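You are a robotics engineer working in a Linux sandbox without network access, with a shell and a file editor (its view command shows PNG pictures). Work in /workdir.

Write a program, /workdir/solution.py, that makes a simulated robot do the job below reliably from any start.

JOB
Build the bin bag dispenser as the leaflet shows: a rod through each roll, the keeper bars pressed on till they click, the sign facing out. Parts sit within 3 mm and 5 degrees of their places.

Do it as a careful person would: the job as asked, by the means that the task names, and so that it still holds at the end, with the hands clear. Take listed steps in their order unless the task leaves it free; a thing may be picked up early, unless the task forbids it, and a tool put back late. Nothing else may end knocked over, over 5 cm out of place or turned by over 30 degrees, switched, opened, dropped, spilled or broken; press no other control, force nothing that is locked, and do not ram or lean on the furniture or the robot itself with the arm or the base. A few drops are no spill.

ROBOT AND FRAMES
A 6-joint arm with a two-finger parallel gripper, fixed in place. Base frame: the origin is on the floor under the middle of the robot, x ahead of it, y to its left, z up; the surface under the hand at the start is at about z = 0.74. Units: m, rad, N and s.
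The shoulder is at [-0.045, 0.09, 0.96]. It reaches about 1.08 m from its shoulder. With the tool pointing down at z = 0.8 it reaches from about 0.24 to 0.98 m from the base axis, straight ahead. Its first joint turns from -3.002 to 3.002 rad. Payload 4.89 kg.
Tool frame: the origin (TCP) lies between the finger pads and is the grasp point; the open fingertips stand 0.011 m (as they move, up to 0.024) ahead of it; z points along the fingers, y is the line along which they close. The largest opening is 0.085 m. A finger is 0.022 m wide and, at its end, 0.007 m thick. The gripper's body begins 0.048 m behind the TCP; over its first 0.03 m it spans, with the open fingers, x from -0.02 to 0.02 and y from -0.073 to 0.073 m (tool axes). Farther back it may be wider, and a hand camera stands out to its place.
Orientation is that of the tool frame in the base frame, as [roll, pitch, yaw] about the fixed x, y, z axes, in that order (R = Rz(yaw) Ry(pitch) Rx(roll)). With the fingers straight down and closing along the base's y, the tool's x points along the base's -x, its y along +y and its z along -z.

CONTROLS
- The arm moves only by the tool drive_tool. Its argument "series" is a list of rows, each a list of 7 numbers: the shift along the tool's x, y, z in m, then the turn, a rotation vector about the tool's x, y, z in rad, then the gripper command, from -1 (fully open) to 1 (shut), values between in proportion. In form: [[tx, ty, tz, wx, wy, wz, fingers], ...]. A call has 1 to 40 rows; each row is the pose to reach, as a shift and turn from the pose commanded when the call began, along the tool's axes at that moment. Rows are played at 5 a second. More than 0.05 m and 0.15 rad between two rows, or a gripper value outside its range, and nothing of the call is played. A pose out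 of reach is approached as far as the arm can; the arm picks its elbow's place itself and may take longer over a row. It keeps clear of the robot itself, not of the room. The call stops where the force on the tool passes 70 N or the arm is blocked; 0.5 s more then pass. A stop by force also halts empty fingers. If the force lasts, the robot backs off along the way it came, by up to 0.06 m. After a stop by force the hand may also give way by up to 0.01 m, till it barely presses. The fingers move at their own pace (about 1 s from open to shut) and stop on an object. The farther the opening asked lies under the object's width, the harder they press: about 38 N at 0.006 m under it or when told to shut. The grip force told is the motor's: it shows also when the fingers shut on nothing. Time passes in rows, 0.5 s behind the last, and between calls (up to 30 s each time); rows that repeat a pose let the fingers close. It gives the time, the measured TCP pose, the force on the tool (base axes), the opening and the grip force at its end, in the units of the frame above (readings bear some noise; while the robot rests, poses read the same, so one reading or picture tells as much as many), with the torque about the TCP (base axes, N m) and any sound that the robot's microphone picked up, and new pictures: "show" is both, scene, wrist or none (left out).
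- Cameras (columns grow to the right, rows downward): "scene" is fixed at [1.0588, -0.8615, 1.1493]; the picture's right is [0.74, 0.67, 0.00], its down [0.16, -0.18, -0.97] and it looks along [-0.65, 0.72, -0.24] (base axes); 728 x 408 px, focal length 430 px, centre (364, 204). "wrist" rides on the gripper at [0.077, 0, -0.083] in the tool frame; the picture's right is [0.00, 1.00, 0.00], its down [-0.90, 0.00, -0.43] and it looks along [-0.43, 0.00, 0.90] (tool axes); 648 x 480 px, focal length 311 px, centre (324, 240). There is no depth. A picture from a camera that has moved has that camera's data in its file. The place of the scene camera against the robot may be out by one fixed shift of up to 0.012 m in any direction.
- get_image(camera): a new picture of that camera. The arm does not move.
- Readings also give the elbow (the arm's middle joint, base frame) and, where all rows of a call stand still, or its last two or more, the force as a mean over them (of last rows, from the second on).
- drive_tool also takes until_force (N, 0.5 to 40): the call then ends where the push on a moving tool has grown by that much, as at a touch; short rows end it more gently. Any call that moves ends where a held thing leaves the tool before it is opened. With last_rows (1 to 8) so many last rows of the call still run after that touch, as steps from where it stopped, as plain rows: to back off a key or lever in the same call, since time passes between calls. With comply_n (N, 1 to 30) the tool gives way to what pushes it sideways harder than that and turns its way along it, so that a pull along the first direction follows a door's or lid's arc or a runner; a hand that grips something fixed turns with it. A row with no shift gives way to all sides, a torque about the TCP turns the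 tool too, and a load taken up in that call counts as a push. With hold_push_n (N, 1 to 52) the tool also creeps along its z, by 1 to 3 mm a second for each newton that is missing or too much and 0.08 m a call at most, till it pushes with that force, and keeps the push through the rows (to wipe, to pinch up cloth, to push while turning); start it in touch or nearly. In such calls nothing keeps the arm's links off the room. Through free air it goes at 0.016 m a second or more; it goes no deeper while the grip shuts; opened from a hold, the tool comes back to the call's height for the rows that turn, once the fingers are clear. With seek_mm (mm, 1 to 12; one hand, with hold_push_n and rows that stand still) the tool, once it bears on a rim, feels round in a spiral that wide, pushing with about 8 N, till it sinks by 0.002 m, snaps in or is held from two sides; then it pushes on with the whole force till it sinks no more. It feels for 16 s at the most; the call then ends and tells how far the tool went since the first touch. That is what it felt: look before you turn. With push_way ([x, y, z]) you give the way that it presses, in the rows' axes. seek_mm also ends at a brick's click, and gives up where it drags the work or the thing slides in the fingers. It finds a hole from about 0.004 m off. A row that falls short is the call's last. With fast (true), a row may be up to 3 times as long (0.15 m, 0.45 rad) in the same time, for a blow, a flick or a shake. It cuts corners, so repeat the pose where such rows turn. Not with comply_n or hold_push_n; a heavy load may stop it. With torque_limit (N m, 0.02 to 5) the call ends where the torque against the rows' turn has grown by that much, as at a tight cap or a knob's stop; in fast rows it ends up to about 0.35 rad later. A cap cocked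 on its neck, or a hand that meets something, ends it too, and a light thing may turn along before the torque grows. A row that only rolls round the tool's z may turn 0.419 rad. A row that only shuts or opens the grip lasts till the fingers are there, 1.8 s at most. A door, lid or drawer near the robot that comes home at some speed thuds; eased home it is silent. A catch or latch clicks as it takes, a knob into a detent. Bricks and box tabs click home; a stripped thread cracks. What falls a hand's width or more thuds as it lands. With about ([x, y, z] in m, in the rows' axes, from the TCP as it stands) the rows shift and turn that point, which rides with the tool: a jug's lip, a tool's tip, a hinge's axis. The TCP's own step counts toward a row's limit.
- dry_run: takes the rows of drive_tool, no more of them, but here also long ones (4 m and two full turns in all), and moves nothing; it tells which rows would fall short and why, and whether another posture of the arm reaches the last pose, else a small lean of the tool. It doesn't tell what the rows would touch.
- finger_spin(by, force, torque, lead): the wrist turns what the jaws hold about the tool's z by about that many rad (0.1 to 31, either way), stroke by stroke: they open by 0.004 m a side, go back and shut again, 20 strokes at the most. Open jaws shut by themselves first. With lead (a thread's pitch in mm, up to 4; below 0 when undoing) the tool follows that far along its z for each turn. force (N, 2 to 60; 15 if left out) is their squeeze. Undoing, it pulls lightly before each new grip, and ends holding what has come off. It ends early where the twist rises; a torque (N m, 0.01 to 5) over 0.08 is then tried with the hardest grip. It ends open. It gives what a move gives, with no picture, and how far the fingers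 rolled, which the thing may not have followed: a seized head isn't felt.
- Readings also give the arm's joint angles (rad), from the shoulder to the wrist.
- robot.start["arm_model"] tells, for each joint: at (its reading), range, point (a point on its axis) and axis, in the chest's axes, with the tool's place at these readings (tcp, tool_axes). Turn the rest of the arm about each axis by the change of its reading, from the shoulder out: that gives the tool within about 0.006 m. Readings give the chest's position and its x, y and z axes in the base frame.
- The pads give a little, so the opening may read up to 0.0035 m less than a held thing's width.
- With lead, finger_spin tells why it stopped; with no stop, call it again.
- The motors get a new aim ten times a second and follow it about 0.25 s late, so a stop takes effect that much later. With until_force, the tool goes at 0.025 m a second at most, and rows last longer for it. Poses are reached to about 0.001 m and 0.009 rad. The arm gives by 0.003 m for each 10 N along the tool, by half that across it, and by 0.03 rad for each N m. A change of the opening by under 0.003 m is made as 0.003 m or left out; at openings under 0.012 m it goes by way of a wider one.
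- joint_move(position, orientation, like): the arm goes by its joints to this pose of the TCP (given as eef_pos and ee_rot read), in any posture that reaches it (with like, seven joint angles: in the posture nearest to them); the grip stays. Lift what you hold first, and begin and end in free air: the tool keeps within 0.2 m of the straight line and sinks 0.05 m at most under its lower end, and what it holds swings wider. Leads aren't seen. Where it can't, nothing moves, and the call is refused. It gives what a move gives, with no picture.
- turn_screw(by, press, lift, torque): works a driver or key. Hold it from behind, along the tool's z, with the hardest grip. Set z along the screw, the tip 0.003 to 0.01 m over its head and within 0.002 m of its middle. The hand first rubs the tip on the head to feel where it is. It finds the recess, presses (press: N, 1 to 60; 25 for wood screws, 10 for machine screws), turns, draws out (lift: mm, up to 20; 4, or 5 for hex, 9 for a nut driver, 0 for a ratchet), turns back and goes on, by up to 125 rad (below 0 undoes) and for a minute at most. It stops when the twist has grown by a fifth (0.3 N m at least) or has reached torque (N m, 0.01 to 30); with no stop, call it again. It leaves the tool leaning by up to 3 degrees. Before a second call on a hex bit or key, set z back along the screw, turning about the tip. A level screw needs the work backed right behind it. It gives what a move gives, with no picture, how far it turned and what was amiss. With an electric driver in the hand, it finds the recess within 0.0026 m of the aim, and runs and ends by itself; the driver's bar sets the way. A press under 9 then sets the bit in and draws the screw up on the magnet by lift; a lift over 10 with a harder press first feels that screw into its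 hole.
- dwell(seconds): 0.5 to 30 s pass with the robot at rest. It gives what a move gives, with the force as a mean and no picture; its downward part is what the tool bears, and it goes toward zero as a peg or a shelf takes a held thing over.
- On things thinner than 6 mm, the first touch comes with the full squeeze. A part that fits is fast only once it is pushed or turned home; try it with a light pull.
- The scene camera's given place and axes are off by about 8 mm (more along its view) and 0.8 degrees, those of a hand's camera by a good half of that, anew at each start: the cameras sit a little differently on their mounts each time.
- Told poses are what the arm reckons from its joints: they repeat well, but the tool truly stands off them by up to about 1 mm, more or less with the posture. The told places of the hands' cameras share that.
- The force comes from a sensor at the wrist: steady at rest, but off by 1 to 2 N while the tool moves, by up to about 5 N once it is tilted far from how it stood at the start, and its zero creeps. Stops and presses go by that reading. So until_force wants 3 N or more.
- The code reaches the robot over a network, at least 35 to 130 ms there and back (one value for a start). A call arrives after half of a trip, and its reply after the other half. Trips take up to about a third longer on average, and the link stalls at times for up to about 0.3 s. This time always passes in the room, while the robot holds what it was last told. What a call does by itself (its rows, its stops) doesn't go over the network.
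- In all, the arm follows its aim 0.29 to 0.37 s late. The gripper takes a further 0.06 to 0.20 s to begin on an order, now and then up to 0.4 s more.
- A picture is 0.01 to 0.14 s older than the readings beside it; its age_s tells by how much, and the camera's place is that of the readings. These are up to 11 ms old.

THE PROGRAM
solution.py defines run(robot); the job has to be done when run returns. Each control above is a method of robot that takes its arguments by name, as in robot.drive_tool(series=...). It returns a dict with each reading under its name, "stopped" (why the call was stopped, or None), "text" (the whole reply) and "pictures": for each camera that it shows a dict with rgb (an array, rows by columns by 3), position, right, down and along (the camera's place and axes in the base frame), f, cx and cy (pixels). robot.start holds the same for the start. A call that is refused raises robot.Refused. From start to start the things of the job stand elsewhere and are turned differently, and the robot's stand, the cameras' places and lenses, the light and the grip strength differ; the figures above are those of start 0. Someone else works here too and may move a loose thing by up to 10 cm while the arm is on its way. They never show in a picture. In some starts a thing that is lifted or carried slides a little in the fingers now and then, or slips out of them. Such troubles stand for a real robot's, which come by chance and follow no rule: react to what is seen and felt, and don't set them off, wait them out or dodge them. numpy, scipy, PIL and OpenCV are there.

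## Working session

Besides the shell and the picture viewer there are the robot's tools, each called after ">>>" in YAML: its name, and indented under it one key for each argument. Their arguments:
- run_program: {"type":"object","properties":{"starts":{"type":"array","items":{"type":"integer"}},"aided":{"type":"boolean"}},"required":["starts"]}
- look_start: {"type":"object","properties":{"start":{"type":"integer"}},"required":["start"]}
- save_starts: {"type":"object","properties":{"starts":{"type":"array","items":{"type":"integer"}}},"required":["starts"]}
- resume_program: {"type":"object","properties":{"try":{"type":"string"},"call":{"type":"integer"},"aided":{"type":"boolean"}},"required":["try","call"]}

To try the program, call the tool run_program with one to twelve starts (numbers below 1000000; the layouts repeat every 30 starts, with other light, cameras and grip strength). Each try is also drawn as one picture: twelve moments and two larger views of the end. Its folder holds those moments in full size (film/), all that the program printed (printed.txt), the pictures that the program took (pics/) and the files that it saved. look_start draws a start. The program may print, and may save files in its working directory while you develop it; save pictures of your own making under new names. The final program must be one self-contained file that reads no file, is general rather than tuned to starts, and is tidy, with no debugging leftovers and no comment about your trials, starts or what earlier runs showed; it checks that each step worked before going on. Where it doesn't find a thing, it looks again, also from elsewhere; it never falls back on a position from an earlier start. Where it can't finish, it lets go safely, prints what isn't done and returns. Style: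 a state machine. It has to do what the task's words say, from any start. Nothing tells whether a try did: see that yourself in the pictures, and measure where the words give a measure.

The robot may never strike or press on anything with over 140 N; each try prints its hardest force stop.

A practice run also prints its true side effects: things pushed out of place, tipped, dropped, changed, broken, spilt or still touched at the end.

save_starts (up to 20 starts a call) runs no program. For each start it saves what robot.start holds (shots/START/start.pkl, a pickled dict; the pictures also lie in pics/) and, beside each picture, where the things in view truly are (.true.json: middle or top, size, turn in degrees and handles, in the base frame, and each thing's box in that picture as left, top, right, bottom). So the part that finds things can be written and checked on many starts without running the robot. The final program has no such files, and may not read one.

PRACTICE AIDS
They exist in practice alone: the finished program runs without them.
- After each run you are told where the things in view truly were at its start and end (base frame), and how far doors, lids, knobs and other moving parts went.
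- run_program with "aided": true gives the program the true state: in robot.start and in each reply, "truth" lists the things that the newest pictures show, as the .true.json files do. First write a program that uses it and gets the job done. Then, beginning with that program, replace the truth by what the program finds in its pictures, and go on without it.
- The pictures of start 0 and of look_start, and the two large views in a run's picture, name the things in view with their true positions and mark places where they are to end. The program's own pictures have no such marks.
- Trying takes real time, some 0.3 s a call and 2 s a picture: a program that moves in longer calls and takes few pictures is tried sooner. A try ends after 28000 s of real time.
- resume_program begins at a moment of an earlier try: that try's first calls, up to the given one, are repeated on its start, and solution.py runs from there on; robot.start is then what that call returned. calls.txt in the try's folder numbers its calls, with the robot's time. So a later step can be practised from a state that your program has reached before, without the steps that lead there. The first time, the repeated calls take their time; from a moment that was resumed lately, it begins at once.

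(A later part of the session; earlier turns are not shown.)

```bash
                best = max(best, ((carrier, part.local), merit), key=lambda result: result[1])
        part.carrier, part.local = best[0]
        part.lost = best[0] is last
        return not part.lost

    def find_fallen(self, views, part, centre, reach):
        return False
''')
# route
cut('f',"    def route(self","    def travel(self",'''    def route(self, goal, opening):
        """Poses along the first clear way to the goal: the direct one if it is near, else up, across and down."""
        here, kin = self.arm.aim, self.kinematics
        spare = min(0.0, kin.spare(here), kin.spare(goal)) - 0.004
        rises = [None] * int(distances(here, goal)[0] < 0.2) + [0.2, 0.24, 0.29, 0.35, 0.42]
        for margin, rise in product((0.01, 0.002), rises):
            tight = [min(margin, self.room(pose, opening, 0.02) - 0.002) for pose in (here, goal)]
            if rise is None:
                legs = [(kin.sweep(here, goal), min(tight), 0.0)]
            else:
                tops = [max(p.p[2], TABLE_Z + rise) for p in (here, goal)]
                up, down = ([kin.drawn_in(p.at_height(z)) for z in (min(p.p[2] + 0.05, top), top)]
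                            for p, top in zip((here, goal), tops))
                legs = [(straight(here, up[0]), tight[0], 0.0), (straight(*up), tight[0], 0.0),
                        (kin.sweep(up[1], down[1]), margin + 0.002, self.CRUISE - 0.012),
                        (straight(down[1], down[0]), tight[1], 0.0), (straight(down[0], goal), tight[1], 0.0)]
            if all(kin.spare(pose) > spare and self.room(pose, opening, need, floor=floor) >= need - 1e-9
                   for way, need, floor in legs for pose in steps(way, 0.02)):
                return [pose for way, _, _ in legs if sum(distances(way(0), way(1))) > 1e-4 for pose in steps(way)]
        return None

''')
sub('f',"unit(eye.p - part.centre) @ side < 0.35","unit(eye.p - part.centre) @ side < 0.5")
sub('f',"(-0.6, -0.15, 0.05, 0.25, 0.45)","(-0.75, -0.15, 0.05, 0.25, 0.45)")
s=open('dev/ed.py').read().replace("'g':'src/g_job.py'","'g':'src/g_worker.py'"); open('dev/ed.py','w').write(s)
sub('dev/spy.py',"    wrap_(Bench,'gone'","    wrap_(Bench,'find_in_berths',lambda b,r,v,p,*a: (spy.say(f'  berth#{spy.n}',p.name,r,p.carrier.name,spy.error(p)),snap('berth')))\n    wrap_(Bench,'find_fallen',lambda b,r,v,p,*a: (spy.say(f'  fallen#{spy.n}',p.name,r,p.carrier.name,p.centre.round(3),p.pose.R[2].round(2),spy.error(p)),snap('fallen')))\n    wrap_(View,'print_tint',lambda v,r,*a: spy.say('  tint %.2f'%r))\n    wrap_(Job,'pushed_along',lambda j,r,*a: spy.say('  pushed',r))\n    wrap_(Bench,'gone'")
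sub('dev/spy.py',"surveyed=j.surveyed,","surveyed=j.surveyed,berths=[[(al.index(c),q.p.tolist(),q.R.tolist()) for c,q in p.berths] for p in al],")
sub('dev/spy.py',"    cam.error=Pose(*s['cam']","    for p,bs in zip(al,s.get('berths',[])): p.berths=[(al[c],Pose(q,R)) for c,q,R in bs]\n    cam.error=Pose(*s['cam']")
E
python /tmp/e.py; dev/build.sh; python - <<'E'
exec(open('dev/rp.py').read())
for r,ns in (('18_2',(358,360)),('18_4',(360,362)),('18_5',(352,354))):
  R=Run(r)
  for n in ns:
    j=R.job(n,'seen sign'); print(r,n,R.view(n,j).print_tint(j.bench.sign,j.bench.scene))
print([ (l['gripper_force'],l['opening']) for _,_,l in R.rec[28:45] if 'opening' in l])
# missed-bore test
for r in ('18_7','18_2','18_4','18_5','18_6','16_1','17_5'):
  R=Run(r)
  for n,(nm,kw,l) in enumerate(R.rec):
    if kw.get('until_force')==6:
        j=R.job(n-2,'load'); b=j.bench; roll=j.first_open(b.rolls); roll.local=R.job(n-6,'seen').bench.rolls[b.rolls.index(roll)].local
        j.arm.read(dec(R.rec[n][2])); j.arm.picture=lambda: dec(R.rec[n+1][2])['pictures']['wrist']
        way=j.pilot.load.pose.R[:,1]; view=j.pilot.look(); before=roll.pose; out=[]
        for pose in (before.moved(0.03*way),before):
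            roll.pose=pose; fit([view],b.scene,[Freedom(roll,(0.001,0.001,0.001,0,0,0))],FINE); out.append(np.round(evidence([view],b.scene,roll),2))
        print(r,n,roll.name,'pushed',out[0],'stayed',out[1])
E
```

```text
1979 solution.py
18_2 358 0.091526546
18_2 360 0.0
18_4 360 0.10441775
18_4 362 0.0
18_5 352 0.09827389
18_5 354 0.0
[(0.1, 0.0226), (0.1, 0.0226), (34.4, 0.0059), (34.6, 0.0059), (34.2, 0.0059), (35.7, 0.0059), (35.1, 0.0059), (34.2, 0.0059), (35.0, 0.0059), (0.1, 0.0159), (0.1, 0.0159), (0.1, 0.0159)]
18_7 106 blue roll pushed [0.84 0.76 0.77] stayed [0.47 0.08 0.75]
18_2 112 blue roll pushed [0.29 0.41 0.68] stayed [0.75 0.95 0.81]
18_2 190 green roll pushed [0.17 0.05 0.77] stayed [0.59 0.73 0.87]
18_2 268 black roll pushed [0.57 0.63 0.55] stayed [1.   0.95 0.65]
18_4 112 blue roll pushed [0.43 0.37 0.63] stayed [0.78 0.91 0.74]
18_4 190 green roll pushed [0.62 0.44 0.72] stayed [0.81 1.   0.83]
18_4 268 black roll pushed [0.66 0.62 0.61] stayed [1.   1.   0.67]
18_5 106 blue roll pushed [0.5  0.09 0.72] stayed [0.55 0.78 0.78]
18_5 184 green roll pushed [0.55 0.04 0.78] stayed [1.   0.94 0.87]
18_5 262 black roll pushed [0.66 0.35 0.68] stayed [0.97 0.91 0.73]
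18_6 106 blue roll pushed [0.2  0.12 0.66] stayed [0.82 0.96 0.9 ]
16_1 106 blue roll pushed [0.38 0.4  0.7 ] stayed [1.   0.89 0.87]
16_1 184 green roll pushed [0.55 0.17 0.81] stayed [0.94 1.   0.91]
16_1 262 black roll pushed [0.41 0.6  0.72] stayed [1.  1.  0.8]
17_5 106 blue roll pushed [0.53 0.11 0.7 ] stayed [0.83 0.95 0.77]
17_5 192 green roll pushed [0.47 0.   0.78] stayed [1.   1.   0.87]
```

```bash
cd /workdir && ls && wc -l src/*.py && cat dev/build.sh && cat src/g_worker.py
```

```text
__pycache__
dev
pics
runs
shots
solution.py
src
start0
v
   94 src/a_geom.py
  266 src/b_shapes.py
  385 src/c_vision.py
  163 src/d_arm.py
  172 src/e_bench.py
  151 src/f_pilot.py
  216 src/g_worker.py
  453 src/h_job.py
 1900 total
#!/bin/bash
cd /workdir; cat src/*.py > solution.py; [ "$1" = clean ] || cat dev/spy.py >> solution.py; python -m py_compile solution.py && python -m pyflakes solution.py 2>/dev/null; wc -l solution.py


# ---------------------------------------------------------------- handling parts

Grip = namedtuple("Grip", "pose opening")

BOTH_WAYS = (1, -1)
HOVER = 0.06
FAN, WIDE_FAN = (5, 30, 55, 80), (-70, -45, -20, 5, 30, 55, 80, 105, 130)
FAN_MIDDLE, FAN_REACH = (0.42, 0.45), 0.62


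def turned_round(pose, way):
    return pose @ flat(0, 0, 0, 0 if way > 0 else math.pi)


def tilted(pose, tilt):
    return pose @ Pose(R=turn((0, tilt, 0)))


def near(a, b):
    return np.linalg.norm(a.p - b.p) < 0.008 and abs(a.R[:, 1] @ b.R[:, 1]) > 0.998


class Worker:
    """Finds, takes, carries and lets go of parts."""

    def __init__(self, robot):
        self.bench = Bench()
        self.pilot = Pilot(robot, self.bench)
        self.arm = self.pilot.arm

    # ------------------------------------------------------------ looking

    def scan(self, azimuths):
        """Pictures of the table from two rings of places round the robot."""
        shots = []
        for ring, (radius, rise, lean) in enumerate(((0.54, 0.45, -0.15), (0.74, 0.42, 0.3))):
            for azimuth in np.radians(azimuths[::-1] if ring else azimuths):
                pose = Pose(level(azimuth) * radius + UP * (TABLE_Z + rise), hand_axes(azimuth, lean))
                self.pilot.travel(self.pilot.kinematics.drawn_in(pose), None if self.pilot.load else Arm.FULL_OPENING)
                shots.append((self.arm.picture(), self.arm.opening))
        return shots

    def views(self, shots):
        return [View(picture, opening, self.pilot.camera) for picture, opening in shots]

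    def seek(self, thing):
        """Looks for a lost thing round its last place, then all over the table."""
        bench, centre, views = self.bench, thing.centre, []
        for pose in self.pilot.viewpoints(thing, 0.42, heading_of(centre))[:3]:
            views.append(self.pilot.look_from(pose))
            if len(views) > 1 and bench.find_in_berths(views, thing, centre, 0.2):
                return
        if views and bench.find_fallen(views, thing, centre, 0.3):
            return
        views = self.views(self.scan(FAN))
        if not bench.find_in_berths(views, thing, FAN_MIDDLE, FAN_REACH):
            bench.find_fallen(views, thing, FAN_MIDDLE, FAN_REACH)

    def look(self):
        """A new view; gives up the step if it shows that something on the table has been moved."""
        view = self.pilot.look()
        gone = self.bench.gone(view)
        for thing in gone:
            self.bench.lose(thing)
        if gone:
            raise Setback("no longer in its place: " + ", ".join(thing.name for thing in gone))
        return view

    def locate(self, part, heading=None, distance=0.34, side=None):
        """Looks at a part from above and takes its place from the view, which it returns."""
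        bench, root = self.bench, self.bench.root(part)
        if not part.known:
            raise Setback(f"the {part.name} has not been found")
        missing, facing = part, heading_of(part.centre) if heading is None else heading
        for pose in self.pilot.viewpoints(part, distance, facing, side)[:2]:
            self.pilot.travel(pose, None if self.pilot.load else Arm.FULL_OPENING)
            view = self.look()
            missing = next((p for p in dict.fromkeys((root, part)) if not bench.confirm([view], p)), None)
            if missing is None:
                return view
        bench.lose(missing)
        raise Setback(f"the {missing.name} is not where it was")

    # ------------------------------------------------------------ taking

    def choose_grip(self, part, grips, onward):
        """The grip that is easiest both to take and, by `onward(part in hand)`, to go on with."""
        def trouble(grip):
            poses = [grip.pose, raised(grip.pose, 0.015), raised(grip.pose, 0.03)]
            own = self.pilot.trouble(poses, grip.opening, self.bench.group(part))
            return own + onward(grip.pose.inv() @ part.pose) if own < math.inf else own

        _, grip = cheapest(grips, trouble)
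        if grip is None:
            raise Setback(f"there is no room to take the {part.name}")
        return grip

    def above(self, pose, height):
        return self.pilot.kinematics.drawn_in(raised(pose, height))

    def hover(self, part, grip):
        """Brings the open hand over a part, and makes sure that the part has not been moved meanwhile."""
        bench, located = self.bench, part.pose
        for second_try in (False, True):
            self.pilot.travel(self.above(grip.pose, HOVER), grip.opening)
            view = self.look()
            sharp = bench.confirm_as_one(view, bench.root(part))
            seen = evidence([view], bench.scene, part, slack=4.0)
            if seen.colour > 0.5 and (second_try or sharp and seen.sides > 0.4) and near(part.pose, located):
                return
            self.locate(part)
            if not near(part.pose, located):
                break
        raise Setback(f"the {part.name} is not under the hand")

    def grasp(self, part, grip):
        """Comes down on a part that has been located and shuts the fingers on it."""
        arm, on_part = self.arm, part.pose.inv() @ grip.pose
        self.hover(part, grip)
        goal = grip.pose.moved((part.pose @ on_part).p - grip.pose.p) if part.round else part.pose @ on_part
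        arm.move(raised(goal, 0.03))
        if not arm.feel(goal, 7):
            raise Setback(f"the fingers met something on the way down to the {part.name}")
        arm.grip(0.0)
        if not self.holds(part):
            raise Setback(f"the fingers did not shut on the {part.name}")

    def take(self, part, grip):
        self.grasp(part, grip)
        self.pilot.track()
        part.berths = [(part.carrier, part.local)]
        part.put_on(self.bench.hand)
        part.local = self.squared(part)
        self.withdraw()
        self.measure_load(self.pilot.look())

    @staticmethod
    def squared(part):
        """The pose of a part in the hand once the pads have lined it up between them."""
        R, middle = part.local.R, part.shape.middle
        grip_point = vec(middle[0], part.local.inv().p[1], middle[2])
        for axis in [1] if part.round else np.argsort(np.abs(R[1]))[:2]:
            R = turn(np.cross(R[:, axis], unit(R[:, axis] * (1, 0, 1)))) @ R
        return Pose((part.local @ grip_point) * (1, 0, 1) - R @ grip_point, R)

    def holds(self, part):
        return -0.0036 < self.arm.opening - part.width < 0.003

    def measure_load(self, view):
        """Takes from the view how the held part sits in the fingers."""
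        part = self.pilot.load
        if not self.holds(part):
            raise Setback(f"the {part.name} has slipped out")
        if not self.bench.confirm_held(view, part):
            raise Setback(f"the {part.name} sits askew in the fingers")

    # ------------------------------------------------------------ putting down

    def choose_place(self, in_hand, places, opening, ignore):
        """Of (cost, pose) pairs for a held part, the one that is easiest for the hand, with its trouble."""
        def trouble(place):
            tool = place @ in_hand.inv()
            return self.pilot.trouble([tool, raised(tool, 0.015), raised(tool, 0.035)], opening, ignore)

        return cheapest(places, trouble)

    def bring(self, holder, places, opening, heights):
        """Brings the held part over its place on the holder, looking at both from each of the heights.

        `places` gives the (cost, pose) pairs to choose from. Returns the tool pose that puts the part there.
        """
        bench, part, root = self.bench, self.pilot.load, self.bench.root(holder)
        for _ in range(3):
            _, place = self.choose_place(part.local, places(), opening, bench.group(part))
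            if place is None or not holder.known:
                raise Setback(f"there is no room to put the {part.name} down")
            on_holder = holder.pose.inv() @ place
            part.berths[1:] = [(holder, on_holder)]
            for height in heights:
                self.pilot.travel(self.above(holder.pose @ on_holder @ part.local.inv(), height))
                view, before = self.pilot.look(), holder.centre
                self.measure_load(view)
                if not bench.confirm_as_one(view, root) or np.linalg.norm(holder.centre - before) > 0.01:
                    self.locate(root)
                    break
            else:
                return holder.pose @ on_holder @ part.local.inv()
        raise Setback(f"the {holder.name} cannot be made out under the {part.name}")

    def let_go(self, carrier, opening, pose=None):
        """Opens the fingers and draws them clear; the part is then on the carrier."""
        self.pilot.track()
        self.pilot.load.put_on(carrier, pose)
        self.arm.grip(opening)
        self.withdraw()

    def withdraw(self):
        here = self.arm.aim
        self.arm.move(raised(here, 0.03), 0.012, rest=0)
        self.arm.move(self.above(here, HOVER))
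        self.pilot.track()

    def put_back(self):
        """Sets the held part down by feel where it was taken from; where it then lies has to be seen."""
        part = self.pilot.load
        carrier, local = part.berths[0]
        tilts = np.radians(np.arange(0, 360, 15)) if part.round else [0]
        places = [(0, tilted(carrier.pose @ local, tilt)) for tilt in tilts]
        _, place = self.choose_place(part.local, places, part.width + 0.01, self.bench.group(part))
        goal = (place or carrier.pose @ local) @ part.local.inv()
        self.pilot.travel(self.above(goal, 0.05))
        self.arm.feel(raised(goal, -0.004), 5)
        self.let_go(carrier, part.width + 0.01, carrier.pose @ local)
        self.bench.lose(part)
```

```bash
cd /workdir && cat src/h_job.py
```

```text
# ---------------------------------------------------------------- the job

class State(Enum):
    SURVEY = "find the parts"
    PLATE = "stand a side plate in its channel"
    LAY = "lay a roll in the rack"
    THREAD = "thread a rod into the roll"
    CENTRE = "push the rod through the roll"
    HANG = "hang the roll in its notches"
    KEEPER = "press a keeper bar on"
    SIGN = "stand the sign in its slot"
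    INSPECT = "check the dispenser"
    RECOVER = "get clear and look again"
    END = "end"


class Job(Worker):
    """The state machine. Each state does one step, checks it, and returns the state that follows."""

    ATTEMPTS = 7

    def __init__(self, robot):
        super().__init__(robot)
        self.done = set()
        self.surveyed = False
        self.kept = None         # a part that has stayed in the hand through one setback

    def run(self):
        handlers = {State.SURVEY: self.survey, State.PLATE: self.fit_plate, State.LAY: self.lay_roll,
                    State.THREAD: self.thread_rod, State.CENTRE: self.centre_rod, State.HANG: self.hang_roll,
                    State.KEEPER: self.press_keeper, State.SIGN: self.fit_sign, State.INSPECT: self.inspect,
                    State.RECOVER: self.recover}
        visits, state = Counter(), self.next_state()
        while state is not State.END:
            step = state, len(self.done)
            visits[step] += 1
            if visits[step] > self.ATTEMPTS * (2 if state is State.RECOVER else 1):
                break
            try:
                state = handlers[state]()
            except Setback as setback:
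                print(f"Setback while trying to {state.value}: {setback}.")
                state = State.RECOVER
        self.finish()

    def next_state(self):
        """The leaflet's first step that is not done."""
        bench = self.bench
        if not self.surveyed:
            return State.SURVEY
        if self.first_open(bench.plates):
            return State.PLATE
        if roll := self.first_open(bench.rolls):
            rod = self.rod_in(roll)
            if rod and abs(rod.local.p[1]) < 0.004:
                return State.HANG
            if roll.carrier is not bench.rack or abs(roll.local.p[1]) > 0.035 and not self.pilot.load:
                return State.LAY
            return State.CENTRE if rod else State.THREAD
        if self.first_open(bench.keepers):
            return State.KEEPER
        return State.INSPECT if bench.sign in self.done else State.SIGN

    def first_open(self, parts):
        return next((part for part in parts if part not in self.done), None)

    def rod_in(self, roll):
        return next((rod for rod in self.bench.rods if rod.carrier is roll and not rod.lost), None)

    # ------------------------------------------------------------ survey

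    def survey(self):
        bench, pilot = self.bench, self.pilot
        for azimuths, middle, reach in ((FAN, FAN_MIDDLE, FAN_REACH), (WIDE_FAN, (0.15, 0.0), 1.0)):
            shots = self.scan(azimuths)
            pilot.camera.learn_grey([picture for picture, _ in shots])
            views = self.views(shots)
            if bench.find(views, bench.base, middle, reach, slack=3.0):
                shots += self.calibrate(views)
                views = self.views(shots)
                for thing in bench.parts:
                    if thing.lost:
                        bench.find(views, thing, middle, reach)
                bench.calibrate(views, WIDE[1:], View.of_fingers(shots, pilot.camera))
            if not any(thing.lost for thing in bench.parts if thing is not bench.leaflet):
                self.surveyed = True
                return self.next_state()
        raise Setback("not seen: " + ", ".join(thing.name for thing in bench.parts if thing.lost))

    def calibrate(self, views):
        """Finds how the camera sits on its mount from pictures of the base from several sides."""
        bench, pilot, shots = self.bench, self.pilot, []
        centre = bench.base.centre
        for swing, distance, lean in ((1.5, 0.40, 0.0), (0.0, 0.38, 0.25), (-1.5, 0.40, -0.25), (-2.5, 0.42, -0.1)):
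            pose = pilot.aimed_at(centre, distance, heading_of(centre) + swing, lean)
            pose = pose.at_height(max(pose.p[2], TABLE_Z + 0.3))
            pilot.travel(pilot.kinematics.drawn_in(pose))
            shots.append((self.arm.picture(), self.arm.opening))
        close = self.views(shots)
        bench.calibrate(views, WIDE)
        bench.calibrate(views + close, (14, 11) + WIDE)
        if not all(bench.borne_out([view], bench.base) for view in close):
            pilot.camera.error = Pose()
            raise Setback("the pictures of the base do not agree")
        pilot.camera.mask_margin = 3
        return shots

    # ------------------------------------------------------------ side plates, keeper bars and the sign

    def fetch_flat(self, part, places, aside, depth):
        """Takes a flat part by its upper edge, `aside` from its middle so that the camera is over its end."""
        top = part.pose @ Pose((0, 0, part.shape.hi[2]))
        grips = [(3 * abs(lean), Grip(straddle(top, -way * aside, depth - 0.008 * abs(lean), part.width, way, lean),
                                      part.width + 0.016))
                 for way, lean in product(BOTH_WAYS, (0, 0.15, -0.15, 0.3, -0.3))]
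        self.take(part, self.choose_grip(
            part, grips, lambda in_hand: self.choose_place(in_hand, places(), part.width + 0.01, [part])[0]))

    def insert(self, holder, places, entry, force):
        """Pushes the held part down into or onto its holder, which it enters by `entry`."""
        arm, part = self.arm, self.pilot.load
        opening, heights = part.width + 0.01, (entry + 0.1, entry + 0.012)
        ends = vec(0, 1, 0) * [[part.shape.lo[1]], [part.shape.hi[1]]]
        for nudge in (0, 0, 0.0015, -0.0015):
            goal = self.bring(holder, places, opening, heights)
            place, goal = goal @ part.local, goal.moved(nudge * part.pose.R[:, 1])
            arm.move(raised(goal, entry + 0.004))
            arm.sounds.clear()
            arm.feel(raised(goal, -0.01 - 0.0003 * force), force, 0.0025)
            if not self.clicked():
                self.measure_load(self.pilot.look())
            if self.clicked() or (place.inv() @ part.pose @ ends)[:, 2].max() < 0.55 * entry:
                self.let_go(holder, opening, place)
                return
            arm.move(raised(arm.aim, entry), 0.008)
            heights = heights[-1:]
        raise Setback(f"the {part.name} does not go home")

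    def clicked(self):
        return any(word in sound for sound in self.arm.sounds for word in ("snap", "click"))

    def seated(self, part, places, view):
        """Tells whether the view shows the part in the nearest of its places."""
        seen = part.pose
        part.pose = min((place for _, place in places), key=lambda place: sum(distances(place, seen)))
        proof = evidence([view], self.bench.scene, part, slack=2.0)
        return distances(seen, part.pose)[0] < 0.0025 and proof.sides > 0.6 and proof.ends > 0.4 and proof.colour > 0.6

    def fit_plate(self):
        bench, plate = self.bench, self.first_open(self.bench.plates)
        taken = [np.sign(p.local.p[0]) for p in bench.plates if p in self.done]

        def places():
            return [(0, turned_round(bench.base.pose @ flat(side * CHANNEL_X, 0, FLOOR), way))
                    for side, way in product(BOTH_WAYS, BOTH_WAYS) if side not in taken]

        if not self.pilot.load:
            self.locate(plate)
            self.fetch_flat(plate, places, 0.036, 0.022)
        self.insert(bench.base, places, CHANNEL_TOP - FLOOR, 14)
        if not self.seated(plate, places(), self.locate(plate, self.pilot.heading)):
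            raise Setback("the side plate is not down in its channel")
        self.done.add(plate)
        return self.next_state()

    def press_keeper(self):
        bench, keeper = self.bench, self.first_open(self.bench.keepers)
        plate = next(p for p in bench.plates if not any(k.carrier is p for k in bench.keepers if k in self.done))

        def places():
            top = plate.pose @ (0, 0, PLATE_H - KEEPER_SKIRT)
            return [(0, turned_round(Pose(top, upright(plate.pose).R), way)) for way in BOTH_WAYS]

        if not self.pilot.load:
            self.locate(plate, bench.base.pose.yaw + math.pi / 2)
            self.locate(keeper)
            self.fetch_flat(keeper, places, 0.036, 0.0115)
        self.insert(plate, places, KEEPER_SKIRT, 30)
        for along in (0, 0.07, -0.07):
            if not self.clicked():
                self.push_down(keeper, along, 35)
        if not self.clicked():
            raise Setback("the keeper bar did not click")
        self.done.add(keeper)
        return self.next_state()

    def push_down(self, part, along, force):
        """Presses on the top of a part with the shut fingertips."""
        top = part.pose @ Pose((0, 0, part.shape.hi[2]))
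        _, pose = cheapest([(0, straddle(top, along, 0, 0, way)) for way in BOTH_WAYS],
                           lambda pose: self.pilot.trouble([pose, raised(pose, 0.03)], 0, [part]))
        if pose is None:
            raise Setback(f"there is no room to press on the {part.name}")
        self.pilot.travel(self.above(pose, 0.03), 0.0)
        self.arm.move(raised(pose, 0.012))
        self.arm.feel(raised(pose, -0.006 - 0.0003 * force), force, 0.0025)
        self.withdraw()

    def fit_sign(self):
        bench, sign = self.bench, self.bench.sign

        def places():
            return [(0, bench.base.pose @ flat(0, SIGN_SLOT_Y, FLOOR, math.pi / 2))]

        if not self.pilot.load:
            self.read_sign()
            self.fetch_flat(sign, places, 0.0, 0.010)
        self.insert(bench.base, places, SIGN_SLOT_TOP - FLOOR, 12)
        if not self.seated(sign, places(), self.locate(sign, bench.base.pose.yaw + math.pi / 2)):
            raise Setback("the sign is not down in its slot")
        self.done.add(sign)
        return self.next_state()

    def read_sign(self):
        """Locates the sign and makes sure which of its faces is the printed one."""
        sign = self.bench.sign
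        for _ in range(2):
            view = self.locate(sign, sign.pose.yaw, 0.3, side=-sign.pose.R[:, 0])
            if view.print_tint(sign, self.bench.scene) > 0.07:
                return
            sign.pose = turned_round(sign.pose, -1)
        raise Setback("the print on the sign cannot be made out")

    # ------------------------------------------------------------ rolls and rods

    def roll_grips(self, roll, opening, depth):
        """Slanting grips near the top of a standing roll, or grips from above on a lying one."""
        if abs(roll.pose.R[2, 1]) < 0.7:
            return [(3 * abs(lean) + 3 * abs(tilt),
                     Grip(straddle(upright(roll.pose), 0, depth, roll.width, way, lean, tilt), opening))
                    for way, lean, tilt in product(BOTH_WAYS, (0, 0.2, -0.2, 0.4, -0.4), (0, 0.35, -0.35))]
        frame = Pose(roll.centre, STANDING.R)
        return [(3 * abs(lean - 0.72) + 0.3 * (way < 0) + 40 * (0.032 - below),
                 Grip(straddle(frame, below - ROLL_HALF, 0.014, roll.width, way, way * lean, tilt), opening))
                for way, lean, below, tilt in product(BOTH_WAYS, (0.6, 0.72, 0.85, 1.0), (0.032, 0.022),
                                                      np.radians(np.arange(0, 360, 10)))]

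    @staticmethod
    def towards_hand(in_hand):
        """A round part's pose in the hand, turned about its own axis so that its z axis is on the hand's side."""
        return upright(in_hand, -UP)

    def fetch_roll(self, roll, places, openings, depth):
        """Takes a roll with a grip that suits the places; `openings` are those for taking it and for letting go."""
        @lru_cache(None)
        def onward(key):
            in_hand = Pose(key[:3], np.reshape(key[3:], (3, 3)))
            return self.choose_place(in_hand, places(), openings[1], self.bench.group(roll))[0]

        def key_of(in_hand):
            pose = self.towards_hand(in_hand)
            return tuple(np.r_[pose.p, pose.R.ravel()].round(3) + 0.0)

        self.take(roll, self.choose_grip(roll, self.roll_grips(roll, openings[0], depth), lambda p: onward(key_of(p))))

    def lay_roll(self):
        bench, arm, roll = self.bench, self.arm, self.first_open(self.bench.rolls)

        def places():
            return [(2 * abs(tilt) + 30 * abs(shift),
                     turned_round(tilted(bench.rack.pose @ Pose((-RACK_PITCH / 2, shift, CRADLE_Z)), tilt), way))
                    for way, tilt, shift in product(BOTH_WAYS, (0, 0.25, -0.25, 0.5, -0.5), (0, 0.02, -0.02))]

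        if not self.pilot.load:
            self.locate(roll, distance=0.4)
            self.fetch_roll(roll, places, (0.07, 0.062), 0.012)
        roll.local = self.towards_hand(roll.local)
        goal = self.bring(bench.rack, places, 0.062, (0.14,))
        self.pilot.travel(self.above(goal, 0.035))
        arm.feel(raised(goal, -0.008), 4.5)
        self.pilot.track()
        lying = bench.rack.pose.inv() @ roll.pose
        way = lying.R[1, 1]
        self.let_go(bench.rack, 0.062, turned_round(bench.rack.pose @ flat(-RACK_PITCH / 2, lying.p[1], CRADLE_Z), way))
        self.locate(roll)
        return self.next_state()

    def choose_stroke(self, roll, in_hand, ignore):
        """The side and tilt from which the held rod goes best into the roll.

        Returns the trouble and a frame in the roll's mouth whose y axis points into the bore.
        """
        def trouble(mouth):
            poses = [mouth @ Pose((0, depth - ROD_HALF, 0)) @ in_hand.inv() for depth in (-0.02, 0.06, 0.11, 0.135)]
            return self.pilot.trouble(poses + [raised(poses[0], 0.04), raised(poses[-1], 0.03)], 0.02, ignore)

        mouths = [(1.5 * abs(tilt), tilted(turned_round(upright(roll.pose), way), tilt) @ Pose((0, -ROLL_HALF, 0)))
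                  for way, tilt in product(BOTH_WAYS, np.radians(np.arange(-50, 51, 10)))]
        return cheapest(mouths, trouble)

    def fetch_rod(self, roll):
        """Takes a rod with the hand leaning along it, so that the hand stays clear of the roll at the end."""
        bench = self.bench
        rods = [rod for rod in bench.rods if rod.known and rod.carrier not in bench.rolls]
        if not rods:
            raise Setback("there is no rod to be had")
        self.locate(bench.root(rods[0]))
        _, lean = min((self.choose_stroke(roll, straddle(Pose(), -0.036, 0.008, 2 * ROD_R, 1, lean).inv(), [roll])[0]
                       + 5 * (0.52 - lean), lean) for lean in (0.52, 0.44))

        def trouble(choice):
            rod, grip = choice
            return self.pilot.trouble([raised(grip.pose, height) for height in (0, 0.03, HOVER)], grip.opening, [rod])

        choices = [(2 * abs(tilt) + 250 * (0.01 - depth),
                    (rod, Grip(straddle(upright(rod.pose), -way * 0.036, depth, rod.width, way, lean, tilt), 0.022)))
                   for rod, way, depth, tilt in product(rods, BOTH_WAYS, (0.01, 0.008, 0.006, 0.001),
                                                        (0, 0.12, -0.12, 0.35, -0.35, 0.6, -0.6))
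                   if bench.root(rod) is bench.root(rods[0])]
        _, choice = cheapest(choices, trouble)
        if choice is None:
            raise Setback("there is no room to take a rod")
        self.take(*choice)

    def thread_rod(self):
        bench, arm, roll = self.bench, self.arm, self.first_open(self.bench.rolls)
        if not self.pilot.load:
            self.fetch_rod(roll)
        rod = self.pilot.load
        rod.local = self.towards_hand(turned_round(rod.local, -rod.local.R[0, 1]))
        self.locate(roll)
        _, mouth = self.choose_stroke(roll, rod.local, [roll, rod])
        if mouth is None:
            raise Setback("there is no room to thread the rod")

        def inside(depth):
            return mouth @ Pose((0, depth - ROD_HALF, 0)) @ rod.local.inv()

        self.pilot.travel(inside(-0.02))
        for depth in (-0.014, -0.008):
            arm.move(inside(depth))
            view = self.look()
            self.measure_load(view)
        if evidence([view], bench.scene, roll).colour < 0.4:
            raise Setback(f"the {roll.name} is not in front of the rod")
        arm.move(inside(-0.005))
        if not arm.feel(inside(0.025), 6) or self.pushed_along(roll, 0.025 * mouth.R[:, 1]):
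            arm.move(inside(-0.02), 0.01)
            raise Setback("the rod missed the bore")
        rod.put_on(roll, upright(mouth) @ Pose((0, 0.135 - ROD_HALF, -ROLL_SAG)))
        self.push_rod(rod, arm.aim.moved(0.11 * mouth.R[:, 1]))
        return self.next_state()

    def pushed_along(self, roll, shift):
        """Tells whether a new view shows the roll shifted so, rather than where it was."""
        view, before, merits = self.pilot.look(), roll.pose, []
        for pose in (before.moved(shift), before):
            roll.pose = pose
            fit([view], self.bench.scene, [Freedom(roll, (0.001, 0.001, 0.001, 0, 0, 0))], FINE)
            merits.append(sum(evidence([view], self.bench.scene, roll)))
        roll.pose = before.moved(shift) if merits[0] > merits[1] + 0.3 else before
        return merits[0] > merits[1] + 0.3

    def push_rod(self, rod, goal):
        """Pushes the gripped rod on to the place that it has been given in its roll, and lets go of it."""
        self.arm.feel(goal, 8)
        rod.pose = rod.pose.moved(self.arm.aim.p - goal.p)
        self.arm.grip(0.022)
        self.withdraw()
        self.locate(rod)

    def centre_rod(self):
        arm, roll = self.arm, self.first_open(self.bench.rolls)
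        rod = self.rod_in(roll)
        tail = upright(turned_round(Pose(rod.centre, roll.pose.R), -rod.local.p[1]))

        def shift():
            return -rod.local.p[1] * roll.pose.R[:, 1]

        def onward(in_hand):
            end = rod.pose.moved(shift()) @ in_hand.inv()
            return self.pilot.trouble([end, raised(end, 0.03)], 0.022, [rod])

        grips = [(2 * abs(tilt) + 2 * abs(lean) + (way < 0),
                  Grip(straddle(tail, 0.014 - ROD_HALF, 0.008, rod.width, way, lean, tilt), 0.026))
                 for way, lean, tilt in product(BOTH_WAYS, (0, 0.25, -0.25), (0, 0.3, -0.3, 0.6, -0.6))]
        self.grasp(rod, self.choose_grip(rod, grips, onward))
        arm.move(arm.aim.moved(UP * 0.0025), rest=0)
        goal, rod.pose = arm.aim.moved(shift()), rod.pose.moved(shift())
        self.push_rod(rod, goal)
        return self.next_state()

    def hang_roll(self):
        bench, arm, roll = self.bench, self.arm, self.first_open(self.bench.rolls)
        rod, notch = self.rod_in(roll), NOTCH_PITCH * (1 - bench.rolls.index(roll))

        def places():
            return [(0, turned_round(bench.base.pose @ flat(0, notch, ROD_Z, math.pi / 2), way)) for way in BOTH_WAYS]

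        if not self.pilot.load:
            self.fetch_roll(roll, places, (0.062, 0.058), 0.009)
        roll.local, rod.pose = self.towards_hand(roll.local), rod.pose
        clear = FLOOR + PLATE_H + ROD_R + ROLL_SAG - ROD_Z
        goal = self.bring(bench.base, places, 0.058, (clear + 0.1, clear + 0.04))
        rod_centred = goal.moved(-rod.local.p[1] * (goal @ roll.local).R[:, 1])
        arm.move(raised(rod_centred, clear + 0.005))
        if not arm.feel(raised(rod_centred, -0.0005), 5):
            raise Setback("the rod does not go into its notches")
        arm.move(raised(goal, -0.0005))
        arm.feel(raised(goal, -ROLL_SAG), 4)
        place = goal @ roll.local
        self.let_go(bench.base, 0.058, place.moved(-UP * ROLL_SAG))
        rod.pose = place
        self.locate(rod, self.pilot.heading)
        if max(abs((place.inv() @ part.centre)[1]) for part in (roll, rod)) < 0.002:
            self.done.add(roll)
        return self.next_state()

    # ------------------------------------------------------------ checking, recovering and ending

    def inspect(self):
        bench = self.bench
        views = [self.locate(bench.base, bench.base.pose.yaw + swing) for swing in (math.pi / 2, 0)]
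        for part in list(self.done):
            if not bench.borne_out(views, part):
                self.done.discard(part)
        return State.END

    def recover(self):
        """Draws the hand back, sets down a part that it cannot go on with, and looks for what is lost."""
        bench, arm, load = self.bench, self.arm, self.pilot.load
        if load and not self.holds(load):
            self.pilot.track()
            bench.lose(load)
        if not self.pilot.load and arm.asked == 0:
            arm.grip(min(arm.opening + 0.01, Arm.FULL_OPENING))
        if arm.pose.p[2] < TABLE_Z + 0.18:
            self.withdraw()
        if self.pilot.load and (load is self.kept or not bench.confirm_held(self.pilot.look(), load, 2)):
            self.put_back()
        self.kept = self.pilot.load
        for thing in bench.parts if self.surveyed else ():
            if thing.lost and thing is not bench.leaflet:
                self.seek(thing)
        return self.next_state()

    def finish(self):
        """Leaves the hand empty, open and high up, and says what is not done."""
        bench, pilot = self.bench, self.pilot
        try:
            if pilot.load and self.holds(pilot.load):
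                self.put_back()
            pilot.travel(pilot.kinematics.drawn_in(self.arm.aim.at_height(TABLE_Z + 0.35)), Arm.FULL_OPENING)
        except Setback as setback:
            print(f"The hand is not clear: {setback}.")
        missing = [part.name for part in (*bench.plates, *bench.rolls, *bench.keepers, bench.sign) if part not in self.done]
        print("Not done: " + ", ".join(missing) + "." if missing else "The dispenser is built.")


def run(robot):
    Job(robot).run()
```

```bash
cd /workdir && cat src/a_geom.py src/b_shapes.py
```

```text
import math
from collections import Counter, namedtuple
from enum import Enum
from functools import lru_cache
from itertools import product

import cv2
import numpy as np
from scipy.ndimage import distance_transform_edt
from scipy.spatial.transform import Rotation

UP = np.array([0.0, 0.0, 1.0])
EYE = np.eye(3)


# ---------------------------------------------------------------- geometry

def vec(*values):
    return np.array(values, float)


def unit(v):
    return np.asarray(v, float) / np.linalg.norm(v)


def level(heading):
    return vec(math.cos(heading), math.sin(heading), 0.0)


def heading_of(v):
    return math.atan2(v[1], v[0])


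def wrap(angle):
    return (angle + math.pi) % (2 * math.pi) - math.pi


def turn(rotvec):
    return cv2.Rodrigues(np.asarray(rotvec, float))[0]


def rotvec_of(R):
    return Rotation.from_matrix(R).as_rotvec()


class Pose:
    """A rigid transform; `a @ b` chains two of them (keeping the axes square) or maps points."""

    def __init__(self, p=(0, 0, 0), R=EYE):
        self.p, self.R = np.array(p, float), np.array(R, float)

    def __matmul__(self, other):
        if isinstance(other, Pose):
            R = self.R @ other.R
            return Pose(self.p + self.R @ other.p, R @ (1.5 * EYE - 0.5 * R.T @ R))
        return np.asarray(other, float) @ self.R.T + self.p

    def inv(self):
        return Pose(-self.R.T @ self.p, self.R.T)

    def moved(self, shift):
        return Pose(self.p + shift, self.R)

    def at_height(self, z):
        return Pose((self.p[0], self.p[1], z), self.R)

    @property
    def yaw(self):
        return heading_of(self.R[:, 0])


def flat(x, y, z, yaw=0.0):
    return Pose((x, y, z), turn(UP * yaw))


def upright(pose, up=UP):
    """The pose turned about its y axis till its z axis is as near to `up` as can be."""
    y = pose.R[:, 1]
    x = unit(np.cross(y, up))
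    return Pose(pose.p, np.column_stack([x, y, np.cross(x, y)]))


def hand_axes(heading, lean=0.0):
    """Tool axes with the fingers down, leaning towards `heading`, the camera behind them."""
    ahead = level(heading)
    z = ahead * math.sin(lean) - UP * math.cos(lean)
    x = -ahead * math.cos(lean) - UP * math.sin(lean)
    return np.column_stack([x, np.cross(z, x), z])


def tips_ahead(opening):
    """How far the fingertips stand ahead of the TCP at this opening."""
    return math.sqrt(0.0575 ** 2 - (opening / 2 - 0.0057) ** 2) - 0.033


# ---------------------------------------------------------------- what the parts look like

NOTHING, PALE, SLATE, WOOD, ORANGE, STEEL, WHITE, BLUE, GREEN, BLACK, BORE, BOARD, PRINT = range(13)

# Typical colour of each paint, with the table's grey at 1.
COLOURS = np.array([[1.0, 1.0, 1.0], [1.0, 1.0, 1.0], [0.42, 0.48, 0.55], [0.80, 0.55, 0.28],
                    [1.30, 0.62, 0.28], [1.05, 1.05, 1.05], [1.35, 1.35, 1.30], [0.20, 0.50, 1.00],
                    [0.32, 0.78, 0.30], [0.16, 0.16, 0.17], [0.15, 0.09, 0.05], [1.45, 1.45, 1.42],
                    [1.0, 1.0, 1.0]])

# How far the edges of each paint are told by tint alone, and not by lightness.
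BY_TINT = np.array([{WOOD: 0.6, ORANGE: 0.95}.get(paint, 0.3) for paint in range(len(COLOURS))])

TABLE_Z = 0.74
FLOOR = 0.008            # thickness of the base
CHANNEL_X = 0.095        # the side plates stand this far from the base's middle
CHANNEL_TOP = 0.024
SIGN_SLOT_Y = -0.124
SIGN_SLOT_TOP = 0.018
PLATE_H = 0.066
NOTCH_PITCH = 0.072
NOTCH_FLOOR = 0.042
SIGN_H = 0.036
KEEPER_H = 0.0165
KEEPER_SKIRT = 0.008     # how far a keeper bar sinks over its plate
ROD_R, ROD_HALF = 0.006, 0.118
ROLL_R, ROLL_HALF, BORE_R = 0.0256, 0.082, 0.0105
RACK_FLOOR, RACK_PITCH, RIB_TOP = 0.006, 0.045, 0.020
CRADLE_Z = 0.0418        # height of the axis of a roll that lies between two ribs of the rack
REST_PITCH, REST_ROD_Z = 0.040, 0.020
ROD_Z = FLOOR + NOTCH_FLOOR + ROD_R
ROLL_SAG = BORE_R - ROD_R


class Solid:
    """A convex outline (anticlockwise, in the two axes after `axis`) drawn out along `axis`, and scaled at its ends."""

    def __init__(self, outline, axis, lo, hi, paint, scales=(1, 1)):
        low, high = (np.roll(np.column_stack([np.full(len(outline), float(end)), np.multiply(outline, scale)]), axis, 1)
                     for end, scale in zip((lo, hi), scales))
        normals, along = np.cross(np.roll(low, -1, axis=0) - low, high - low), EYE[axis]
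        normals /= np.linalg.norm(normals, axis=1, keepdims=True)
        self.paint = paint
        self.corners = np.vstack([low, high])
        self.normals = np.vstack([normals, along, -along])
        self.offsets = np.r_[(normals * low).sum(1), hi, -lo]
        self.edges = []
        for i, normal in enumerate(normals):
            j = (i + 1) % len(normals)
            self.edges += [(low[i], low[j], normal, -along), (high[i], high[j], normal, along),
                           (low[i], high[i], normals[i - 1], normal)]

    def entry(self, origin, rays):
        """Distance along each ray at which it enters (infinite where it misses), and the normal there."""
        rate = rays @ self.normals.T
        rate[np.abs(rate) < 1e-12] = 1e-12
        t = (self.offsets - origin @ self.normals.T) / rate
        entries = np.where(rate < 0, t, -np.inf)
        enter, leave = entries.max(1), np.where(rate > 0, t, np.inf).min(1)
        return np.where((enter < leave) & (enter > 0), enter, np.inf), self.normals[entries.argmax(1)]

    def gap(self, points):
        return (points @ self.normals.T - self.offsets).max(1)


def box(x, y, z, paint):
    (x0, x1), (y0, y1) = sorted(x), sorted(y)
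    return Solid([(x0, y0), (x1, y0), (x1, y1), (x0, y1)], 2, *z, paint)


def barrel(radius, lo, hi, paint, sides, axis=1, scales=(1, 1)):
    angles = 2 * np.pi * (np.arange(sides) + 0.5) / sides
    return Solid(radius * np.column_stack([np.cos(angles), np.sin(angles)]), axis, lo, hi, paint, scales)


def chamfered(radius, half, length, end_radius, paint, sides):
    scale = end_radius / radius
    return [barrel(radius, *span(half - length), paint, sides),
            barrel(radius, -half, length - half, paint, sides, scales=(scale, 1)),
            barrel(radius, half - length, half, paint, sides, scales=(1, scale))]


def span(half, middle=0.0):
    return middle - half, middle + half


class Shape:
    """Solids, with sample points along their edges. Long parts lie along their y axis."""

    def __init__(self, solids):
        self.solids = solids
        self.corners = np.vstack([s.corners for s in solids])
        self.lo, self.hi = self.corners.min(0), self.corners.max(0)
        self.middle = (self.lo + self.hi) / 2
        self.radius = np.linalg.norm(self.corners - self.middle, axis=1).max()
        rows = []
        for solid in solids:
            for a, b, face1, face2 in solid.edges:
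                length = np.linalg.norm(b - a)
                if length < 0.0017:
                    continue
                count = 1 if length < 0.0035 else max(3, int(length / (0.003 if length < 0.04 else 0.006)))
                trim = min(0.0012 / length, 0.3)
                for s in trim + (1 - 2 * trim) * (np.arange(count) + 0.5) / count:
                    rows.append(np.r_[a + s * (b - a), (b - a) / length, face1, face2, solid.paint])
        rows = np.array(rows)
        self.points, self.tangents, self.face1, self.face2 = (rows[:, i:i + 3] for i in (0, 3, 6, 9))
        self.paints = rows[:, 12].astype(int)
        self.probes = np.vstack([self.corners, self.points, [s.corners.mean(0) for s in solids]])

    def gap(self, points, limit):
        """How near the points come to this shape, as far as that is under `limit`."""
        points = points[((points > self.lo - limit) & (points < self.hi + limit)).all(1)]
        return min(limit, *(s.gap(points).min() for s in self.solids)) if len(points) else limit


def base_shape():
    solids = [box(span(0.112), span(0.124, -0.010), (0, FLOOR), PALE),
              box(span(0.0795), span(0.0063, SIGN_SLOT_Y), (FLOOR, SIGN_SLOT_TOP), SLATE)]
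    solids += [box(span(0.0083, x), span(0.1094), (FLOOR, CHANNEL_TOP), SLATE) for x in span(CHANNEL_X)]
    return Shape(solids)


def plate_shape():
    half, foot, bevel, notch = 0.105, 0.002, 0.003, 0.0065
    body = [(foot - half, 0), (half - foot, 0), (half, foot), (half, NOTCH_FLOOR), (-half, NOTCH_FLOOR), (-half, foot)]
    cuts = [-half] + [y + s * notch for y in (-NOTCH_PITCH, 0, NOTCH_PITCH) for s in (-1, 1)] + [half]
    widths = [bevel] + [0.004] * 6 + [bevel]
    teeth = [[(a, NOTCH_FLOOR), (b, NOTCH_FLOOR), (b, PLATE_H - bevel), (b - wb, PLATE_H), (a + wa, PLATE_H),
              (a, PLATE_H - bevel)] for a, b, wa, wb in zip(cuts[::2], cuts[1::2], widths[::2], widths[1::2])]
    return Shape([Solid(outline, 0, *span(0.003), SLATE) for outline in [body] + teeth])


def sign_shape():
    """The print is on the side towards -x."""
    return Shape([box(span(0.002), span(0.075), (0, SIGN_H), WHITE),
                  box((-0.00205, -0.002), span(0.0725), (0.002, SIGN_H - 0.002), PRINT)])


def rack_shape():
    solids = [box(span(0.063), span(0.085), (0, RACK_FLOOR), WOOD)]
    for x, slot in ((-RACK_PITCH, 0.0034), (0.0, 0.0034), (RACK_PITCH, 0.0024)):
        solids += [box((x + s * slot, x + s * (slot + 0.006)), span(0.06), (RACK_FLOOR, RIB_TOP), WOOD)
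                   for s in (-1, 1)]
    return Shape(solids)


def rest_shape():
    solids = [box((0.05 * s, 0.06 * s), span(0.06), (0, 0.006), WOOD) for s in (-1, 1)]
    for y in span(0.066):
        solids.append(box(span(0.06), span(0.006, y), (0, REST_ROD_Z - ROD_R), WOOD))
        solids += [box((a * s, b * s), span(0.006, y), (REST_ROD_Z - ROD_R, 0.022), WOOD)
                   for a, b in ((0.007, 0.033), (0.047, 0.06)) for s in (-1, 1)]
    return Shape(solids)


def roll_shape(paint):
    return Shape(chamfered(ROLL_R, ROLL_HALF, 0.001, ROLL_R - 0.001, paint, 28) +
                 [barrel(0.0124, *span(ROLL_HALF + 1e-4), WOOD, 20), barrel(BORE_R, *span(ROLL_HALF + 2e-4), BORE, 20)])


def rod_shape():
    return Shape(chamfered(ROD_R + 0.0001, ROD_HALF, 0.003, 0.0046, STEEL, 14))


def keeper_shape():
    return Shape([box(span(0.008), span(0.1095), (0, KEEPER_H), ORANGE)])


def leaflet_shape():
    """A board on a stand; its lower edge runs along x, and it leans back along y."""
    return Shape([Solid([(0, 0.002), (0.003, 0), (0.155, 0.263), (0.152, 0.265)], 0, *span(0.21), BOARD),
                  Solid([(0.01, 0), (0.15, 0), (0.15, 0.245)], 0, *span(0.15), PRINT)])


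@lru_cache(None)
def hand_shape(millimetres):
    """Fingers, links, body and camera in the tool frame, at an opening of so many millimetres."""
    tip, inner = tips_ahead(millimetres / 1000), millimetres / 2000
    finger = [(inner, tip), (inner, tip - 0.057), (inner + 0.031, tip - 0.057), (inner + 0.031, tip - 0.047),
              (inner + 0.008, tip)]
    links = [(0.008, -0.095), (0.07, -0.095), (max(0.058, inner + 0.031), -0.065), (inner + 0.031, tip - 0.047),
             (inner + 0.004, tip - 0.04), (0.007, -0.075)]
    solids = []
    for outline, half in ((finger, 0.0115), (links, 0.02)):
        solids.append(Solid(outline, 0, *span(half), PRINT))
        solids.append(Solid([(-y, z) for y, z in reversed(outline)], 0, *span(half), PRINT))
    solids.append(box(span(0.02), span(0.03), (-0.078, -0.05), PRINT))
    solids.append(barrel(0.042, -0.24, -0.078, PRINT, 12, axis=2))
    solids.append(box((0.04, 0.102), span(0.022), (-0.122, -0.082), PRINT))
    return Shape(solids)


def pads_shape(opening):
    """The dark rubber of the two pads in the tool frame, and the fingers behind it."""
    tip, inner = tips_ahead(opening), opening / 2 + 0.0002
    outline = [(tip - 0.034, -0.011), (tip - 0.004, -0.011), (tip, -0.006), (tip, 0.005), (tip - 0.004, 0.011),
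               (tip - 0.034, 0.011)]
    solids = []
    for s in (-1, 1):
        solids += [Solid(outline, 1, *sorted((s * inner, s * (inner + 0.002))), BLACK),
                   Solid(outline, 1, *sorted((s * (inner + 0.002), s * (inner + 0.007))), PRINT),
                   box(span(0.02), (s * (inner - 0.01), s * (inner + 0.01)), (-0.06, tip - 0.034), PRINT)]
    return Shape(solids)


class Part:
    """A thing whose pose is kept relative to the thing that carries it.

    `berths` are the (carrier, pose on it) pairs where it is first looked for when it is lost.
    """

    def __init__(self, name, shape, carrier=None, local=Pose(), width=0.0):
        self.name, self.shape, self.width = name, shape, width
        self.carrier, self.local = carrier, local
        self.lost, self.berths = False, []

    @property
    def pose(self):
        return self.local if self.carrier is None else self.carrier.pose @ self.local

    @pose.setter
    def pose(self, pose):
        self.local = pose if self.carrier is None else self.carrier.pose.inv() @ pose

    @property
    def centre(self):
        return self.pose @ self.shape.middle

    @property
    def known(self):
        return not self.lost and (self.carrier is None or self.carrier.known)

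    @property
    def round(self):
        return len(self.shape.solids[0].corners) > 20

    def put_on(self, carrier, pose=None):
        self.carrier, self.pose = carrier, pose or self.pose

    def goes_with(self, other):
        return self is other or (self.carrier is not None and self.carrier.goes_with(other))

    def gap(self, other, limit):
        """How near two parts come, as far as that is under `limit`."""
        there = other.pose.inv() @ self.pose
        if np.linalg.norm(there @ self.shape.middle - other.shape.middle) > self.shape.radius + other.shape.radius + limit:
            return limit
        return min(other.shape.gap(there @ self.shape.probes, limit), self.shape.gap(there.inv() @ other.shape.probes, limit))


def cast(parts, origin, rays):
    """Distance to, paint of and normal of what each ray meets first."""
    depth, paint, facing = np.full(len(rays), np.inf), np.full(len(rays), NOTHING), np.zeros((len(rays), 3))
    origin = np.broadcast_to(origin, rays.shape)
    for part in parts:
        pose = part.pose
        start, way = pose.inv() @ origin, rays @ pose.R
        near = np.flatnonzero(np.linalg.norm(np.cross(part.shape.middle - start, way), axis=1) < part.shape.radius)
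        for solid in part.shape.solids if len(near) else ():
            t, normal = solid.entry(start[near], way[near])
            first = t < depth[near]
            hit = near[first]
            depth[hit], paint[hit], facing[hit] = t[first], solid.paint, normal[first] @ pose.R.T
    return depth, paint, facing
```

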